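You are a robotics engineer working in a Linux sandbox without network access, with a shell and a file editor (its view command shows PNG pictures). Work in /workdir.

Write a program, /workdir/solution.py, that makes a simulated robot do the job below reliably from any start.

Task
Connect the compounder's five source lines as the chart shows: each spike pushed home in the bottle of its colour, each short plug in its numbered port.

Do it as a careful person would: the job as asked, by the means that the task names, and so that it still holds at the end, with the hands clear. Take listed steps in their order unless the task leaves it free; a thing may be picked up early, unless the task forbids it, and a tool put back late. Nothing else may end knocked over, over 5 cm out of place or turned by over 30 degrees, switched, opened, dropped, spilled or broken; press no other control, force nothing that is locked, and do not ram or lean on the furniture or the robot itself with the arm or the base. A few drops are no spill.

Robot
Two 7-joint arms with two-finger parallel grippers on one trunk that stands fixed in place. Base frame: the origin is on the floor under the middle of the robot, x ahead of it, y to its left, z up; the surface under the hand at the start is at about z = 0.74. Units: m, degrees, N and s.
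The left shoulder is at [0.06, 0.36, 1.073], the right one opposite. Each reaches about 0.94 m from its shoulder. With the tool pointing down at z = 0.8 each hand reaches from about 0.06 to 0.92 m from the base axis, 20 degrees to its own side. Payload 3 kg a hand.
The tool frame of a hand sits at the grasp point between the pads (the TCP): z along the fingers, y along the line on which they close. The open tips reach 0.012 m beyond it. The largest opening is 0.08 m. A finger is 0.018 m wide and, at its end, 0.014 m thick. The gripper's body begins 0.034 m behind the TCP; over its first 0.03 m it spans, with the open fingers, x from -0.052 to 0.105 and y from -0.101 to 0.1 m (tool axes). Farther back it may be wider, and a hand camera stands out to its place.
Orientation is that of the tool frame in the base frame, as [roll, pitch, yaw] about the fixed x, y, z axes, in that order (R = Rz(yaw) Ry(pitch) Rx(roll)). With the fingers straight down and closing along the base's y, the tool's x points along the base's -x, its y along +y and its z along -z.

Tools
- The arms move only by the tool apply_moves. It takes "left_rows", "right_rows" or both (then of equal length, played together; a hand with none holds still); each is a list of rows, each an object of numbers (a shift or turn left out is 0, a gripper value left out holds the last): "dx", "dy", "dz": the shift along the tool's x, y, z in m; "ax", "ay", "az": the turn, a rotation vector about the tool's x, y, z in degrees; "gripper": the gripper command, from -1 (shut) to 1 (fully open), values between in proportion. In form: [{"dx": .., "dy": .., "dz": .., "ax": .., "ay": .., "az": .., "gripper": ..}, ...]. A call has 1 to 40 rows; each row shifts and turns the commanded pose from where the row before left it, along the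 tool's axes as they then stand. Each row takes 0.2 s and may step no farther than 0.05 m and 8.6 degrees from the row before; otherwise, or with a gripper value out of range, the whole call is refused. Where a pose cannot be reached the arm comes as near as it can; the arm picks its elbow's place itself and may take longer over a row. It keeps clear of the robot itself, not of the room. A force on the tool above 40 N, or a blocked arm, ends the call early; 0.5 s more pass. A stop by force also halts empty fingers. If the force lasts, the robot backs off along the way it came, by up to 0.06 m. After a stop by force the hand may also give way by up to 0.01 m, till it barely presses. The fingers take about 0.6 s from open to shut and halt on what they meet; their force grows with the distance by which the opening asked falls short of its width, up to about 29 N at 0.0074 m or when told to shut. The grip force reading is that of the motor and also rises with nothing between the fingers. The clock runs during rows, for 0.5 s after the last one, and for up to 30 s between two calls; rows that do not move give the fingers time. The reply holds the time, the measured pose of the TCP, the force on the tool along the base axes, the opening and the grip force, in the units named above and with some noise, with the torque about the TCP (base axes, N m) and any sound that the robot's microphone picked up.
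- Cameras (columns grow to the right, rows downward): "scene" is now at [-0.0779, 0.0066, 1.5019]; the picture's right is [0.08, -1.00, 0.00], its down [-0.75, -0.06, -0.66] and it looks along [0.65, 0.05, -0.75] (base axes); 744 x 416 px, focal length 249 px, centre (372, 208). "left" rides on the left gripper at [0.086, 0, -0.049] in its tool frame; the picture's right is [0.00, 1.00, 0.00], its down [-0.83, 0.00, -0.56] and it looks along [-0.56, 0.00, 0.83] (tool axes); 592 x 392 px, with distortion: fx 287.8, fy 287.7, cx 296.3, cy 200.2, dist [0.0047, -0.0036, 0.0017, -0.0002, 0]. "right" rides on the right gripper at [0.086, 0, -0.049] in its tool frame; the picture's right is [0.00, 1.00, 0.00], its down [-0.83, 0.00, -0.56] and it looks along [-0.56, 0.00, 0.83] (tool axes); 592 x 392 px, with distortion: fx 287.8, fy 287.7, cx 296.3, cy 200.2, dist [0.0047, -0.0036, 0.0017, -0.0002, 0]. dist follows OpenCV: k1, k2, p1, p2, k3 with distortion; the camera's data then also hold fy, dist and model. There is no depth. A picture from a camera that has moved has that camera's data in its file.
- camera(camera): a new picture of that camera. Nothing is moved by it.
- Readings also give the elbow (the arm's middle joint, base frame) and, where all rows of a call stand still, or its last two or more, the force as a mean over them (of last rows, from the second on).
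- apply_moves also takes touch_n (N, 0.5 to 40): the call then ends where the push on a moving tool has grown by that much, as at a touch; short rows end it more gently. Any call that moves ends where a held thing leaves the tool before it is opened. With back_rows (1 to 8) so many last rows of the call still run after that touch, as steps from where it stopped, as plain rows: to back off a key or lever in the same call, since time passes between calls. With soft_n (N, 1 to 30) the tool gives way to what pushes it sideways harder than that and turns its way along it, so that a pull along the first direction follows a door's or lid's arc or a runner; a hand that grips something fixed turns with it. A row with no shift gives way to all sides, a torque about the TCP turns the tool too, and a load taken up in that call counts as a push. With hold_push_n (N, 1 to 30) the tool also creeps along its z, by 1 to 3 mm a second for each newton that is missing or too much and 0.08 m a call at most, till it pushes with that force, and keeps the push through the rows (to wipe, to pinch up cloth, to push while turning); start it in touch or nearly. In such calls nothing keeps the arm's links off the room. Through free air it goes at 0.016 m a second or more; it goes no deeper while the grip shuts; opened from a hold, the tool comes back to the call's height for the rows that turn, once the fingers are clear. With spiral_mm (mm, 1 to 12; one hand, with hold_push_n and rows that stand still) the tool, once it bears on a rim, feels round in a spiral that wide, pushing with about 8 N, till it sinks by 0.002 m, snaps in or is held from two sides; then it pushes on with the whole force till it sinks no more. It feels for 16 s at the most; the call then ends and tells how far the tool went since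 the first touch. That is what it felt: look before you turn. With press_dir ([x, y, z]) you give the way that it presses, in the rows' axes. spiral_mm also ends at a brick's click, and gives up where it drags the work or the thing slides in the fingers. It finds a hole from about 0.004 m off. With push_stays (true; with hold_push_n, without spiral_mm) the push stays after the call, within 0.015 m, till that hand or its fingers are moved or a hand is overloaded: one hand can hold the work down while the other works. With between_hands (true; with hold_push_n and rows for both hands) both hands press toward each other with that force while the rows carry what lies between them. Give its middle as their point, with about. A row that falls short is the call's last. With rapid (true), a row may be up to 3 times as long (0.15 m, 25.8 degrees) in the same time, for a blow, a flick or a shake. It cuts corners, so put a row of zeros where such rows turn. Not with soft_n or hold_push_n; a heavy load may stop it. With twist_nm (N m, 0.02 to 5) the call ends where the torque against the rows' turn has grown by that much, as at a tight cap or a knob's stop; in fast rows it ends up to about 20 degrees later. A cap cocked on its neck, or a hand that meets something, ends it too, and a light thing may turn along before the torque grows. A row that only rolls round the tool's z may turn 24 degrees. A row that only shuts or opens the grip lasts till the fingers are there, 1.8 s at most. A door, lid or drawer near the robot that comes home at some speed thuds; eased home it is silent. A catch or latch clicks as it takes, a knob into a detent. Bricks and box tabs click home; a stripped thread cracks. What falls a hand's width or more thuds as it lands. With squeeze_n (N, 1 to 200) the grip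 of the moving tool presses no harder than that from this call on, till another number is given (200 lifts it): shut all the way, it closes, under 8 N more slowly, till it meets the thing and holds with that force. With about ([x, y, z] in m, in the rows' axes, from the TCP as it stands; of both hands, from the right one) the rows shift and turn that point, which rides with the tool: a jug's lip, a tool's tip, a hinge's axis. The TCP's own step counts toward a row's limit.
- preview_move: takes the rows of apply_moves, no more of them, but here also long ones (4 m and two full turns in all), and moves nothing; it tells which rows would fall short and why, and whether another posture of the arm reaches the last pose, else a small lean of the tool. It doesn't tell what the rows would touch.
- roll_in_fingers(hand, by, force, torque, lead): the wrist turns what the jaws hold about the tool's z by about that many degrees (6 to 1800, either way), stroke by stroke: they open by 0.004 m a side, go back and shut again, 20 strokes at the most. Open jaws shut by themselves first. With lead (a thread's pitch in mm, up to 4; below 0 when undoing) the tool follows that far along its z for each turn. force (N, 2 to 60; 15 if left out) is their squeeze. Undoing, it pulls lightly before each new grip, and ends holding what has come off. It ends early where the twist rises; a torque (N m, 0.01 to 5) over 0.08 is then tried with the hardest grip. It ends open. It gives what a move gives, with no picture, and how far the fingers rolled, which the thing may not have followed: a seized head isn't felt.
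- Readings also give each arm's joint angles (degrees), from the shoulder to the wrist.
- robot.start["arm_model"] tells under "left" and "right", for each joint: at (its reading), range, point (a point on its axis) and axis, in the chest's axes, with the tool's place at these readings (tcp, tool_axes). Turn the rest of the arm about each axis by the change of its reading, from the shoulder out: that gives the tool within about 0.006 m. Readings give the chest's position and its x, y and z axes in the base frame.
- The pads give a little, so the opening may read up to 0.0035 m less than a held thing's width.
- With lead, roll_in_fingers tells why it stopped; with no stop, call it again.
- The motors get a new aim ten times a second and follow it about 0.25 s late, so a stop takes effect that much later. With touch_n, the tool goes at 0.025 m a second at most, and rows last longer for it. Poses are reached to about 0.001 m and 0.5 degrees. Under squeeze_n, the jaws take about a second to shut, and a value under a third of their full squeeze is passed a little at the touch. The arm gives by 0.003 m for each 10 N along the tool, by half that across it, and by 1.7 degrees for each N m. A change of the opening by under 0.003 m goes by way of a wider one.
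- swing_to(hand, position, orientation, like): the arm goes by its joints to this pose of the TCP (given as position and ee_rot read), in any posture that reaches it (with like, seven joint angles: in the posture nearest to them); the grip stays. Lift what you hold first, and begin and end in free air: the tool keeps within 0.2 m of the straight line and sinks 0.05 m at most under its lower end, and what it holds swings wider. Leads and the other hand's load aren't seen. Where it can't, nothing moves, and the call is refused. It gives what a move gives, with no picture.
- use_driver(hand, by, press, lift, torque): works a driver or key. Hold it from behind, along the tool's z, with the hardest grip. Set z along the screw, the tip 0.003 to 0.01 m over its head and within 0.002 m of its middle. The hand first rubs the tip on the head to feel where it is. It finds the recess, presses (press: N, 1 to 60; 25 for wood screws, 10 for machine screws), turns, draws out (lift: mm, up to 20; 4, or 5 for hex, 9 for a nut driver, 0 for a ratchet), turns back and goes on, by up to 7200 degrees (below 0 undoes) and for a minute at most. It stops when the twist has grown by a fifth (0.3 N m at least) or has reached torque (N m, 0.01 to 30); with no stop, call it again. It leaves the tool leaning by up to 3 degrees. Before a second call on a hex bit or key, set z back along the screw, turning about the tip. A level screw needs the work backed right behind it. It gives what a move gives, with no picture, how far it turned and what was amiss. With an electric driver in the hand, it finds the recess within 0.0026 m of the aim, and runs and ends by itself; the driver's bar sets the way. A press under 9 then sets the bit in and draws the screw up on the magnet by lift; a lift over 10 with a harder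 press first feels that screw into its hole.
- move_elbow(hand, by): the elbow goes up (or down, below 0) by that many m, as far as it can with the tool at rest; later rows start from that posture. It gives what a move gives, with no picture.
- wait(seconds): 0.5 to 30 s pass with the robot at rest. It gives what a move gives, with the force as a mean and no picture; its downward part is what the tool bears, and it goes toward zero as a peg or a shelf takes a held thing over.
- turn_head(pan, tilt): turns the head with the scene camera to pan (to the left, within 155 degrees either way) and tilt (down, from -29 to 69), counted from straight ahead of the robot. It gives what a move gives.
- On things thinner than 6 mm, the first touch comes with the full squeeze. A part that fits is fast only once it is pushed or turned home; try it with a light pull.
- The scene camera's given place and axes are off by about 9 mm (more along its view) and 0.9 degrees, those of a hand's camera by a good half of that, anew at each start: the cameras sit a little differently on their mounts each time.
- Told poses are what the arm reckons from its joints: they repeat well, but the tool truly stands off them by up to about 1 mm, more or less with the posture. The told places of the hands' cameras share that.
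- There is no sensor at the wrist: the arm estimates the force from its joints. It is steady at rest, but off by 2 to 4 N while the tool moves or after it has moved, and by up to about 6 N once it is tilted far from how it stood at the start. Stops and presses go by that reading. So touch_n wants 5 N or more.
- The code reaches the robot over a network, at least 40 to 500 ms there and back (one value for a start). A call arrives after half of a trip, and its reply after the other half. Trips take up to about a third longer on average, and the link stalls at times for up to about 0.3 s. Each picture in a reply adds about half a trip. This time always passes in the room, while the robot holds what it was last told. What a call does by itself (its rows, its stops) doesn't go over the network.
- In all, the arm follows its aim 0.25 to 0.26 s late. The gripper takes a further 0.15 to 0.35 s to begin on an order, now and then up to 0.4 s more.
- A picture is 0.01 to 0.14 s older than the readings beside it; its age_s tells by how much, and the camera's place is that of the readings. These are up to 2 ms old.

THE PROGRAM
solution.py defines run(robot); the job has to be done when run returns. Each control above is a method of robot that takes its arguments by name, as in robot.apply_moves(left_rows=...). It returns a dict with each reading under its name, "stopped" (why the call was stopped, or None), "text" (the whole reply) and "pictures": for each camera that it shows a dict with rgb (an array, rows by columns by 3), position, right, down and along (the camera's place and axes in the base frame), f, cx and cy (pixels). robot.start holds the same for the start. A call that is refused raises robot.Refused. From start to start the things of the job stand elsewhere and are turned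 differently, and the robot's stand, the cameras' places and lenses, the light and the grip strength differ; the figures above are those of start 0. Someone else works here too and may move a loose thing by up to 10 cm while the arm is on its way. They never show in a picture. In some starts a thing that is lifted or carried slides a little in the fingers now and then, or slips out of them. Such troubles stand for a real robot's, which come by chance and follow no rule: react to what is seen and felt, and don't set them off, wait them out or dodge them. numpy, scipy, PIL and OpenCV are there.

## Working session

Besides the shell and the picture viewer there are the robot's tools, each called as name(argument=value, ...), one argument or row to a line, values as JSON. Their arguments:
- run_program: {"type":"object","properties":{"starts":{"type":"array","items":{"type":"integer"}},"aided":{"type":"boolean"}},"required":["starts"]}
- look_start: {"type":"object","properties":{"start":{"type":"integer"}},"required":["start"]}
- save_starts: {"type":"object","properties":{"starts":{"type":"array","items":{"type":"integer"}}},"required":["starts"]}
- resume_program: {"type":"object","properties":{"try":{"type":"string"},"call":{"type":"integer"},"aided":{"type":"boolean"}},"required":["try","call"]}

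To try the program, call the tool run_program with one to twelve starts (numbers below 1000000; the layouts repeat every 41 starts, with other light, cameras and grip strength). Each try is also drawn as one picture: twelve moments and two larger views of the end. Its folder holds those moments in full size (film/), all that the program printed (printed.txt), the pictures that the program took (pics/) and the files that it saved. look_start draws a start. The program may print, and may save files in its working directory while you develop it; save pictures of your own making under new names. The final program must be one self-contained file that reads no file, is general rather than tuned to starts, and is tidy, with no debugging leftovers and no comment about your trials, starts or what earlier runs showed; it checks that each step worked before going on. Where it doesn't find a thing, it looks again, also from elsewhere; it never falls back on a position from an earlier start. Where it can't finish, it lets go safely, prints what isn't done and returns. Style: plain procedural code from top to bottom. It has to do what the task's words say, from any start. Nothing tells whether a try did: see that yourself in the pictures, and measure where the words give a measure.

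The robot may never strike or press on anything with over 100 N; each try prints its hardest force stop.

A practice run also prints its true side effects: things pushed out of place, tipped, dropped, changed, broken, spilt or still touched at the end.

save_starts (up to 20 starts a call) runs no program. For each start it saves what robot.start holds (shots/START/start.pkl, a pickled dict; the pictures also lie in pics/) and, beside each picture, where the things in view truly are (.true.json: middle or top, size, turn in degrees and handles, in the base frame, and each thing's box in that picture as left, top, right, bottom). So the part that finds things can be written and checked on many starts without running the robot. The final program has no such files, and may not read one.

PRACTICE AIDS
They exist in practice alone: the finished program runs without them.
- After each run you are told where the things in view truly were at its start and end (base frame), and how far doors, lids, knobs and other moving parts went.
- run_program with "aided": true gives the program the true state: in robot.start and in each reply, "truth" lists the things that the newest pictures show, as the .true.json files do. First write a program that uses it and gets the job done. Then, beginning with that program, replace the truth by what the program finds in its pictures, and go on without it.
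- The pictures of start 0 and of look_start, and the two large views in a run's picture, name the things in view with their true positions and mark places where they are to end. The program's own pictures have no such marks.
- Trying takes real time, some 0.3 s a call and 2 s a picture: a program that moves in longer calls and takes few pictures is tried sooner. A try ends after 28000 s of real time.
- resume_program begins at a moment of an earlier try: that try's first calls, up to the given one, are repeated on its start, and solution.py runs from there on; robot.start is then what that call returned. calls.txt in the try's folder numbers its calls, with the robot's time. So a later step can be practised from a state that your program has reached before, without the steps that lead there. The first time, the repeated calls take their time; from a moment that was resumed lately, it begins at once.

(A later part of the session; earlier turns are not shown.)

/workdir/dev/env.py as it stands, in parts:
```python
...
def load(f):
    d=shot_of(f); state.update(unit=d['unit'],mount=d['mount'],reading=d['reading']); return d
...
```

View /workdir/v/a.png

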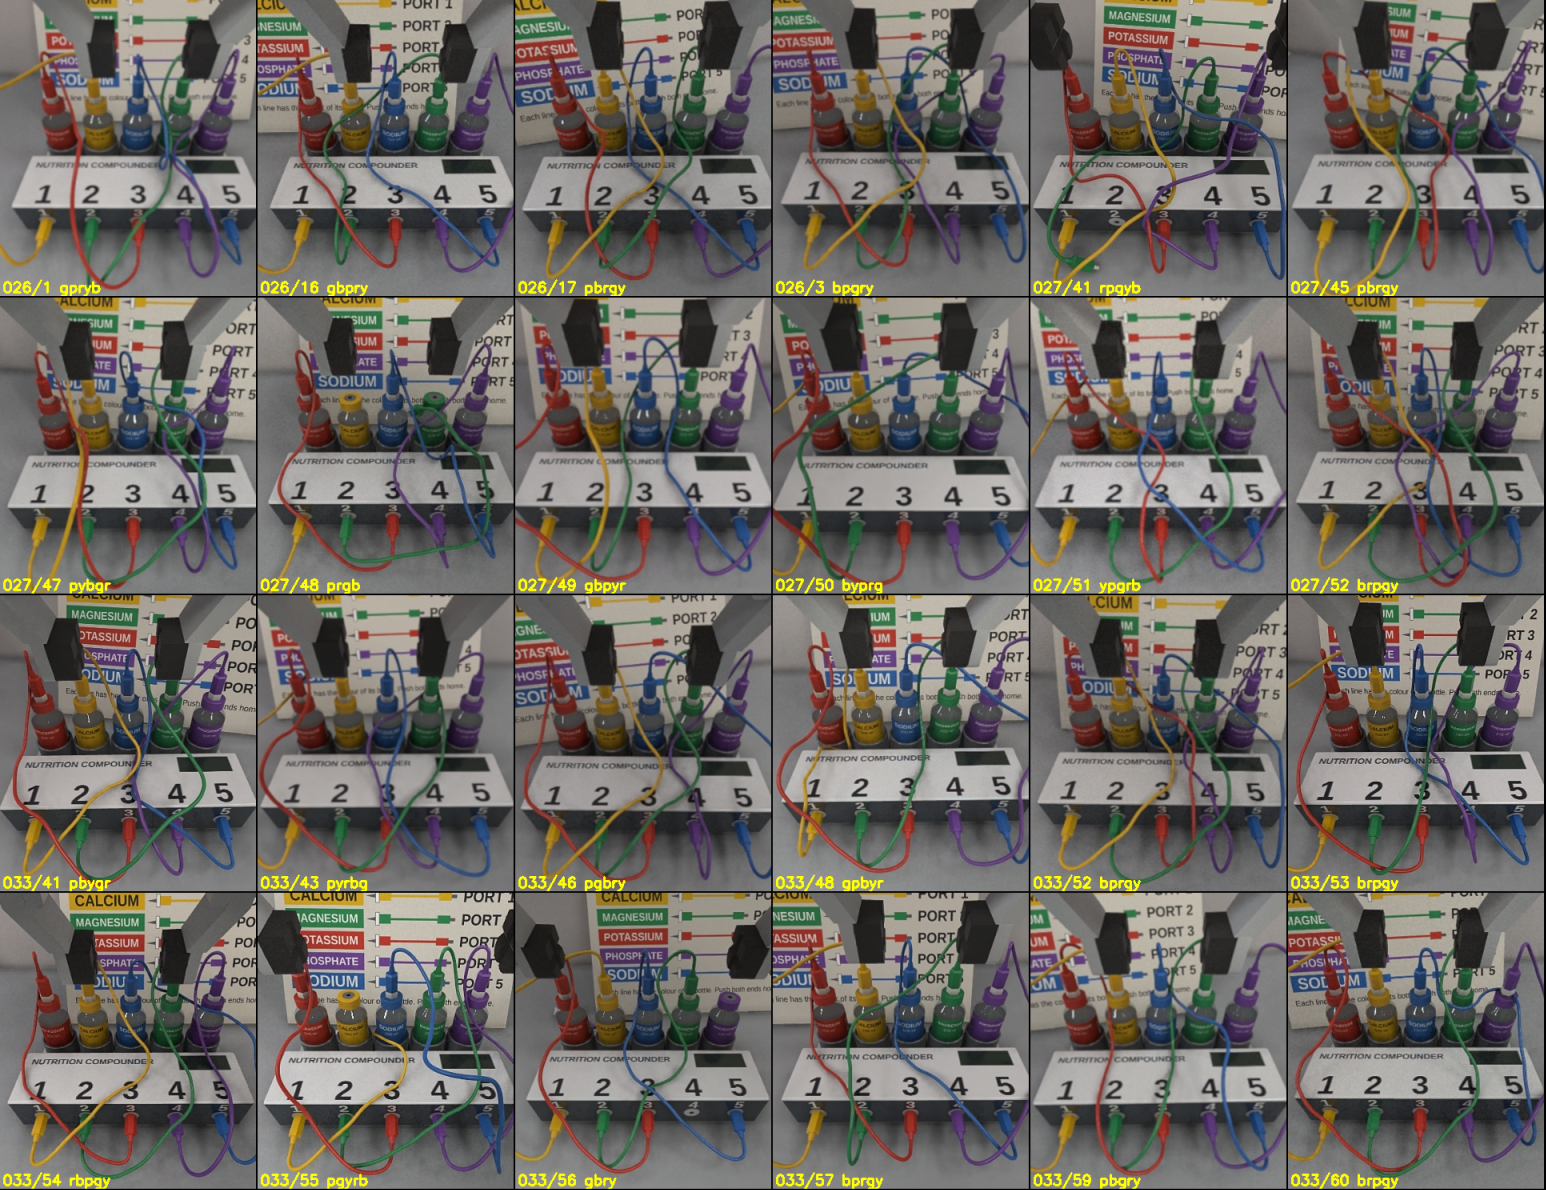

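```bash
cd /workdir && python - <<'E'
import pickle,glob,json
for run,ns in (('033_start56',(1,7,8,14,15)),('033_start52',(1,7,8,28,60))):
    T={}
    for n in ns:
        d=pickle.load(open(f'runs/{run}/s{n:03d}.pkl','rb'))
        for t in d['truth'] or []: T.setdefault(t['name'],t)
    print(run,d['unit'])
    for k,t in T.items():
        if t['centre'][1]>-0.1 and 'bottle' not in k: print('  ',k,t['centre'],t['size'],t.get('yaw'),t.get('foot_top_z'))
E
cat dev/t7.py; cat dev/t4.py
```

```text
033_start56 [0.56736049 0.04435126 0.08150585]
exec(open('dev/env.py').read())
import re,os
ims=[]
for run in sys.argv[1:]:
    run,upto=run.split(':'); lay=int(run.split('start')[1])%41
    init(lay); fs=sorted(glob.glob(f'runs/{run}/m*.png')); ns=[int(os.path.basename(f)[1:4]) for f in fs]; ever=np.zeros(MAP_SHAPE,bool)
    for k,n in enumerate(ns):
        if n>int(upto): break
        d=load(f'runs/{run}/s{n:03d}.pkl'); absorb(d['shot']['camera'],d['shot'])
        if k==3: find_table_edge()
        if k>=3: ever|=broad((state["tall"] == 1.0) & (distance_to(~state["on_table"]) > 0.05), 9)
    read_map(); im=mapview(); im[ever]=(255,160,160); im[broad((state["tall"] == 1.0) & (state["edge_room"] > 0.05), 9)]=(255,255,255)
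    for t in sum([pickle.load(open(f'runs/{run}/s{n:03d}.pkl','rb'))['truth'] for n in ns[:4]],[]):
        if t['name']=='carrying knob': p=t['centre']; cv2.circle(im,(int((p[1]-MAP_ORIGIN[1])/CELL),int((p[0]-MAP_ORIGIN[0])/CELL)),8,(255,0,255),1)
    ims.append(im[::-1,::-1][60:,60:840])
grid(ims,3,'v/a.png',0.75)
exec(open('dev/env.py').read())
ims=[]
px=lambda p:(int(round((p[1]-MAP_ORIGIN[1])/CELL)),int(round((p[0]-MAP_ORIGIN[0])/CELL)))
def paint(c,pts,ends):
    m=np.zeros(MAP_SHAPE,np.uint8); cv2.polylines(m,[np.array([px(p) for p in pts])],False,1,2); m=m>0
    P=state['cells'][m]; al,g=follow_cable(P)
    state['lines'][c]=dict(mask=m,points=P,along=al,gaps=g,thick=[],ends=ends)
for s in LAY:
    init(s); T=survey_offline(s); state['chart']=list(np.random.default_rng(s).permutation(list(HUES))); state['bottles']=['red','yellow','blue','green','purple']
    plan_seating(); o=f'{s} '; im=mapview(); t0=time.time(); R=dict(state['reading']); state['reading']=R
    for h in HANDS: R[h+'_position']=[0.44,0.74*SIDE[h],1.1]; R[h+'_ee_rot']=[180,0,180]
    for n in range(5):
        c,_=next_end(); g=connector_grasp(c,'plug'); o+=f' | {c[0]}{state["chart"].index(c)+1} '
        if not g:
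            g=cable_grasp(c)
            if not g: o+='NONE'; h='left' if state['lines'][c]['points'][0,1]>0 else 'right'
            else:
                h=g[0]; R[h+'_position']=g[1]; R[h+'_ee_rot']=[180,0,g[2]+180]; o+=f'pinch w{g[3]:.3f} '
                ov,fi,yw=cable_route(h,c,'plug'); cv2.arrowedLine(im,px(fi),px(ov),COL[c],1); o+=f'h{ov[2]-.8:.2f} '
                hs=[k for k in state["able"][c,"plug"] if can_grasp(k,ov,bearing(ov-fi))]; hs.sort(key=lambda k:-SIDE[k]*ov[1]); h=hs[0]
        else: h=g[0]
        state['lines'].pop(c); r,y=plug_route(h,c); p=r[0]-0.02*toward(y[0]); paint(c,np.vstack([p,r]),{'spike':(at_height(p,0.7475),y[0]+180)})
        state['seated'].add((c,'plug')); state['laid'][c]=n+1
        cv2.polylines(im,[np.array([px(q) for q in np.vstack([p,r])])],False,COL[c],2); cv2.circle(im,px(p),5,(255,255,255),-1); cv2.putText(im,str(n),px(p),0,0.6,(0,0,0),2)
        o+=h[0]+(' ok' if connector_grasp(c,'spike') else ' BAD')
    print(o,f'{time.time()-t0:.1f}s'); ims.append(im[::-1,::-1][100:,100:800])
grid(ims,3,'v/a.png',0.76)Traceback (most recent call last):
  File "<stdin>", line 9, in <module>
KeyError: 'size'
```

```bash
cd /workdir && wc -l src/*.py && cat src/a_base.py src/b_arm.py
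```

```text
  148 src/a_base.py
  234 src/b_arm.py
  285 src/c_unit.py
  204 src/d_map.py
  296 src/e_plan.py
  285 src/f_work.py
  128 src/z_main.py
 1580 total
"""Connect the compounder's five source lines as its chart shows.

The program finds the compounder, reads the chart and the bottle caps, and
calibrates both hand cameras on the ports. It seats all plugs first, laying
each spike end out on the free table, and then seats the spikes.
"""
import warnings
from contextlib import suppress

import cv2
import numpy as np
from scipy import ndimage
from scipy.optimize import least_squares, minimize
from scipy.sparse.csgraph import dijkstra, minimum_spanning_tree
from scipy.spatial import cKDTree
from scipy.spatial.distance import cdist
from scipy.spatial.transform import Rotation

HANDS = ("left", "right")
OTHER = {"left": "right", "right": "left"}
SIDE = {"left": 1, "right": -1}
UP = np.array([0.0, 0.0, 1.0])
TABLE = 0.74
FINGERTIP = 0.012           # how far the tips reach beyond the TCP
BOX_DROP = 0.042            # how far the box on a hand's body is from the TCP, away from the camera

# Heights of the TCP.
GRASP_Z = TABLE + FINGERTIP + 0.002
LOOK_Z = TABLE + 0.125      # for the last look before a grasp
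HOVER_Z = TABLE + 0.22      # clears the bottles
TRAVEL_Z = TABLE + 0.32     # clears everything on the table
CARRY_Z = TABLE + 0.48      # a line that is held by its plug hangs free
PORT_VIEW = 0.06            # how far above a port's height the hand stops to look at it

# Joint angles, about, of an arm in front of the compounder with its fingers level and down.
LEVEL_POSTURE = np.array([60.0, 60.0, -40.0, 95.0, -125.0, 43.0, 0.0])
DOWN_POSTURE = np.array([20.0, 0.0, 10.0, 120.0, 0.0, 50.0, 30.0])

# The compounder, measured from the middle of its front face.
PITCH = 0.057
PORT_Z = TABLE + 0.031
HOUSING_Z = TABLE + 0.062
CAP_Z = TABLE + 0.126
BOTTLE_DEPTH = 0.124
HOUSING_DEPTH = 0.09
UNIT_DEPTH = 0.16
UNIT_HALF_WIDTH = 0.15
SLOTS = np.arange(2, -3, -1) * PITCH        # ports and bottles, from left to right
PRINT_CELL = 0.00075        # of the view of the housing's top

# The lines. A connector's place is the middle of its coloured body.
LINE = 0.5
BODY = 0.027
CHAMFER = 0.0015            # of the body's edges
BROW = {"plug": 0.0055, "spike": 0.005}     # how far the edge of the body's front face is from its axis
AXIS_Z = {"plug": TABLE + 0.0065, "spike": TABLE + 0.0075}
WIDTH = {"plug": 0.015, "spike": 0.017}
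TIP = {"plug": 0.0215, "spike": 0.0395}     # how far the pin's tip is ahead of the place
HOME = {"plug": 0.0124, "spike": 0.019}     # how far the place is from the face or the cap when home
GRIP_BACK = {"plug": 0.003, "spike": 0.0}   # how far behind the place the fingers hold it
PUSH = {"plug": 18.0, "spike": 22.0}
HUES = {"red": 30.0, "yellow": 75.0, "green": 162.0, "blue": 247.0, "purple": 310.0}

# The map of the table: rows run along x, columns along y.
CELL = 0.002
MAP_ORIGIN = np.array([0.1, -0.9])
MAP_SHAPE = (500, 900)

state = {}


class Setback(Exception):
    """A step did not work out; the caller tidies up and tries again."""


# ---------------------------------------------------------------- geometry

def toward(yaw):
    """Level unit vector(s) for heading(s) in degrees."""
    angle = np.radians(yaw)
    return np.stack([np.cos(angle), np.sin(angle), np.zeros_like(angle)], -1)


def bearing(vector):
    return np.degrees(np.arctan2(vector[..., 1], vector[..., 0]))


def at_height(point, z):
    return np.asarray(point) * [1.0, 1.0, 0.0] + np.asarray(z)[..., None] * UP


def level_distance(first, second):
    return np.linalg.norm((first - second)[..., :2], axis=-1)


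def angle_between(first, second):
    return np.abs((first - second + 180.0) % 360.0 - 180.0)


def tool(yaw, tilt=0.0):
    """Tool axes with the fingers down, leaning by tilt toward yaw, and the camera trailing."""
    angles = np.stack(np.broadcast_arrays(yaw, 180.0 - np.asarray(tilt)), -1)
    return Rotation.from_euler("ZY", angles, degrees=True).as_matrix()


def level_tool(yaw):
    """Tool axes with the fingers level toward yaw and the camera on top."""
    return tool(yaw + 180.0, -90.0)


def in_base(frame, ahead, left, z):
    """Point(s) so far ahead and to the left of a frame on the table, which is (x, y, yaw)."""
    x, y, yaw = frame
    cos, sin = np.cos(np.radians(yaw)), np.sin(np.radians(yaw))
    return np.stack(np.broadcast_arrays(x + ahead * cos - left * sin, y + ahead * sin + left * cos, z), -1)


def in_frame(frame, points):
    """How far points lie ahead and to the left of a frame on the table."""
    x, y, yaw = frame
    cos, sin = np.cos(np.radians(yaw)), np.sin(np.radians(yaw))
    dx, dy = points[..., 0] - x, points[..., 1] - y
    return dx * cos + dy * sin, dy * cos - dx * sin


def frames(points, yaws):
    """A column of frames, to be used with a row of offsets or points."""
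    return points[:, :1], points[:, 1:2], yaws[:, None]


def on_unit(depth, side, z):
    """Point(s) so far behind the compounder's face and to the left of its middle."""
    return in_base(state["unit"], depth, side, z)


def gap_to_unit(points):
    depth, side = in_frame(state["unit"], points)
    return np.hypot(np.maximum(np.abs(depth - UNIT_DEPTH / 2) - UNIT_DEPTH / 2, 0.0),
                    np.maximum(np.abs(side) - UNIT_HALF_WIDTH, 0.0))


def port_of(colour, before=0.0):
    return on_unit(-before, SLOTS[state["chart"].index(colour)], PORT_Z)


def cap_of(colour):
    return on_unit(BOTTLE_DEPTH, SLOTS[state["bottles"].index(colour)], CAP_Z)


# ---------------------------------------------------------------- arm model

def forward(hand, angles):
    """TCP, tool axes, joint points and joint axes for each row of joint angles."""
    model = state["model"][hand]
    turn = np.tile(state["chest_axes"], (len(angles), 1, 1))
    shift = np.tile(state["chest"], (len(angles), 1))
    points, axes = [], []
    for i in range(7):
        axis, point = np.array(model["axis"][i]), np.array(model["point"][i])
        points.append(turn @ point + shift)
        axes.append(turn @ axis)
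        joint = Rotation.from_rotvec(np.outer(angles[:, i] - model["at"][i], axis), degrees=True).as_matrix()
        shift = shift + np.einsum("nij,nj->ni", turn, point - joint @ point)
        turn = turn @ joint
    return (turn @ np.array(model["tcp"]) + shift, turn @ np.array(model["tool_axes"]).T,
            np.stack(points, 1), np.stack(axes, 1))


def inverse(hand, position, orientation, seeds):
    """Joint angles near each seed, and their room to the joint limits (below 0: no solution)."""
    low, high = np.array(state["model"][hand]["range"]).T
    angles = np.clip(np.atleast_2d(seeds).astype(float), low, high)
    for _ in range(25):
        tcp, axes, points, joint_axes = forward(hand, angles)
        twist = Rotation.from_matrix(orientation @ axes.transpose(0, 2, 1)).as_rotvec()
        error = np.hstack([position - tcp, 0.3 * twist])
        jacobian = np.concatenate([np.cross(joint_axes, tcp[:, None] - points), 0.3 * joint_axes], 2)
        damped = jacobian.transpose(0, 2, 1) @ jacobian + 1e-4 * np.eye(6)
        change = (jacobian @ np.linalg.solve(damped, error[..., None]))[..., 0]
        change *= np.minimum(1.0, 0.4 / (np.abs(change).max(1, keepdims=True) + 1e-9))
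        angles = np.clip(angles + np.degrees(change), low, high)
    solved = (np.linalg.norm(error, axis=1) < 5e-4) & (points[:, 3, 2] > TABLE + 0.28)
    return angles, np.where(solved, np.minimum(angles - low, high - angles).min(1), -1.0)


def shoulder(hand):
    return state["chest"] + [0.06, 0.36 * SIDE[hand], 0.0]


def shoulder_bearing(hand, position):
    return bearing(position - shoulder(hand))


def wrist_turn(hand, position, yaw):
    """Reading of the last joint, about, for a hand that points down with this heading."""
    turn = SIDE[hand] * (yaw - shoulder_bearing(hand, position))
    return (turn + 225.0) % 360.0 - 225.0


def downward_posture(hand, positions, yaws, tilt=0.0):
    """Elbow-up joint angles for downward poses, and their room to the joint limits."""
    positions = np.atleast_2d(positions)
    yaws = np.broadcast_to(yaws, len(positions))
    seeds = np.tile([0.0, 20.0, 0.0, 100.0, 0.0, 55.0, 0.0], (len(positions), 1))
    seeds[:, 0] = -SIDE[hand] * shoulder_bearing(hand, positions)
    seeds[:, 6] = wrist_turn(hand, positions, yaws)
    return inverse(hand, positions, tool(yaws, tilt), seeds)


def within_reach(hand, positions, yaws, spare=0.0, spare_turn=0.0):
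    """Whether a hand that points down reaches poses with ease, clear of the other arm, and with so much to spare."""
    stretch = np.hypot(level_distance(positions, shoulder(hand)) - 0.088, positions[..., 2] + 0.207 - shoulder(hand)[2])
    return ((np.abs(stretch - 0.494) < 0.222 - spare)
            & (level_distance(positions, shoulder(OTHER[hand])) > 0.26 + spare)
            & (np.abs(wrist_turn(hand, positions, yaws) + 45.0) < 154.0 - spare_turn))


# ---------------------------------------------------------------- moving

def listen(reply):
    state["sounds"] += [line for line in reply.get("text", "").splitlines() if line.startswith("heard")]


def keep(reply):
    """Note a reply's readings and sounds."""
    state["reading"] = reply
    listen(reply)
    return reply


def heard(word, since):
    return any(word in line for line in state["sounds"][since:])


def pose(hand):
    reading = state["reading"]
    return (np.array(reading[hand + "_position"]),
            Rotation.from_euler("xyz", reading[hand + "_ee_rot"], degrees=True).as_matrix())


def heading(hand):
    """The way in which a connector points that a downward hand holds."""
    return bearing(pose(hand)[1][:, 1]) - 90.0


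def opening(hand):
    return state["reading"][hand + "_opening"]


def joints(hand):
    return np.array(state["reading"][hand + "_joint angles"])


def send(hand, rows, **options):
    return keep(state["robot"].apply_moves(**{hand + "_rows": rows}, **options))


def gripper_value(width):
    return float(np.clip(width / 0.04 - 1.0, -1.0, 1.0))


def grip(hand, width):
    """Open or close the fingers. True if nothing stopped the hand."""
    return not send(hand, [{"gripper": gripper_value(width)}])["stopped"]


def follow(hand, positions, orientations, width=None, **options):
    """Go through these poses, a row each. True if nothing stopped the hand."""
    position, orientation = pose(hand)
    rows = []
    for next_position, next_orientation in zip(positions, orientations):
        shift = orientation.T @ (next_position - position)
        turn = Rotation.from_matrix(orientation.T @ next_orientation).as_rotvec(degrees=True)
        rows.append(dict(zip(("dx", "dy", "dz", "ax", "ay", "az"), map(float, (*shift, *turn)))))
        position, orientation = next_position, next_orientation
    if width is not None:
        rows[0]["gripper"] = gripper_value(width)
    return not any(send(hand, rows[i:i + 40], **options)["stopped"] for i in range(0, len(rows), 40))


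def slide(hand, goal, orientation=None, step=0.02, width=None, **options):
    """Go straight to a pose by the shortest turn. True if nothing stopped the hand."""
    position, now = pose(hand)
    turn = np.zeros(3) if orientation is None else Rotation.from_matrix(now.T @ orientation).as_rotvec()
    count = int(max(np.linalg.norm(goal - position) / step, np.degrees(np.linalg.norm(turn)) / 7.0)) + 1
    shares = np.arange(1, count + 1)[:, None] / count
    return follow(hand, position + shares * (goal - position),
                  now @ Rotation.from_rotvec(shares * turn).as_matrix(), width, **options)


def check_arrival(hand, unstopped, goal, tolerance=0.012):
    if not unstopped:
        raise Setback(f"the {hand} hand was stopped on its way")
    if np.linalg.norm(pose(hand)[0] - goal) > tolerance:
        raise Setback(f"the {hand} hand fell short of its goal")


def move(hand, goal, orientation=None, step=0.02, width=None):
    check_arrival(hand, slide(hand, goal, orientation, step, width), goal)


def travel(hand, points, yaws, tilt=0.0, step=0.045, ramp=1, width=None):
    """Take a downward hand through points with these headings, turning the way that the wrist has room for.

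    The speed builds up and dies down over ramp rows, which keeps a hanging line from swinging.
    """
    position, now = pose(hand)
    yaw_now = heading(hand)
    tilt_now = np.degrees(np.arctan2(now[:, 2] @ toward(yaw_now), -now[2, 2]))
    roll = Rotation.from_matrix(tool(yaw_now, tilt_now).T @ now).as_rotvec()
    path = np.vstack([position, points])
    expected = (SIDE[hand] * np.diff(np.r_[joints(hand)[6], wrist_turn(hand, path[1:], yaws)])
                + np.diff(shoulder_bearing(hand, path)))
    swings = expected + (np.diff(np.r_[yaw_now, yaws]) - expected + 180.0) % 360.0 - 180.0
    lean = np.hypot(tilt - tilt_now, np.degrees(np.linalg.norm(roll))) / len(swings)
    rows = np.maximum(np.linalg.norm(np.diff(path, axis=0), axis=1) / step, np.hypot(swings, lean) / 7.0) + 1e-6
    count = int(rows.sum()) + 1
    shares = np.cumsum(np.convolve(np.ones(count), np.ones(ramp))) / (count * ramp)
    marks = np.r_[0.0, np.cumsum(rows)] / rows.sum()
    x, y, z, swing, share = (np.interp(shares, marks, values) for values in
                             (*path.T, np.r_[0.0, np.cumsum(swings)], np.linspace(0.0, 1.0, len(path))))
    orientations = (tool(yaw_now + swing, tilt_now + share * (tilt - tilt_now))
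                    @ Rotation.from_rotvec(np.outer(1.0 - share, roll)).as_matrix())
    check_arrival(hand, follow(hand, np.stack([x, y, z], 1), orientations, width), path[-1])


def fly(hand, goal, yaw, **options):
    travel(hand, goal[None], np.array([yaw]), **options)


def rise(hand, z, step=0.04):
    """Go straight up to a height, as far as the arm reaches."""
    position = pose(hand)[0]
    if position[2] < z - 0.005:
        slide(hand, at_height(position, z), step=step)


def change_posture(hand, goal, orientation, angles, stages=1):
    """Swing the arm to a pose in the given posture; more stages keep the TCP nearer the straight line."""
    start, start_angles = pose(hand)[0], joints(hand)
    for share in np.arange(1, stages + 1) / stages:
        position = start + share * (goal - start)
        like = start_angles + share * (angles - start_angles)
        axes = orientation if share == 1 else forward(hand, like[None])[1][0]
        like = inverse(hand, position, axes, like)[0][0]
        with warnings.catch_warnings():
            warnings.simplefilter("ignore")         # a level hand is a gimbal lock of these angles
            euler = Rotation.from_matrix(axes).as_euler("xyz", degrees=True)
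        reply = keep(state["robot"].swing_to(hand=hand, position=position.tolist(),
                                             orientation=euler.tolist(), like=like.tolist()))
        check_arrival(hand, not reply["stopped"], position)


def elbow_drift(hand):
    """How far the upper arm has rolled; it wanders as the rows go by."""
    return abs(joints(hand)[2])


def lift_elbow(hand, stages=2):
    """Bring the elbow back above a hand that points down, if it has wandered and the robot's body leaves room."""
    if elbow_drift(hand) > 30.0:
        position, yaw = pose(hand)[0], heading(hand)
        with suppress(state["robot"].Refused):
            change_posture(hand, position, tool(yaw), downward_posture(hand, position, yaw)[0][0], stages)


def park(hand):
    """Put a hand out of the way at its own side."""
    place = np.array([0.44, 0.74 * SIDE[hand], TRAVEL_Z + 0.04])
    if np.linalg.norm(pose(hand)[0] - place) > 0.02:
        rise(hand, TRAVEL_Z)
        fly(hand, place, 30.0 * SIDE[hand])
    lift_elbow(hand, stages=1)


def use(hand):
    """Go on with this hand: park the other, and take the compounder to be where this one measured it."""
    park(OTHER[hand])
    if elbow_drift(hand) > 60.0:
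        park(hand)
    state["hand"] = hand
    state["unit"] = state["units"].get(hand, state["unit"])
```

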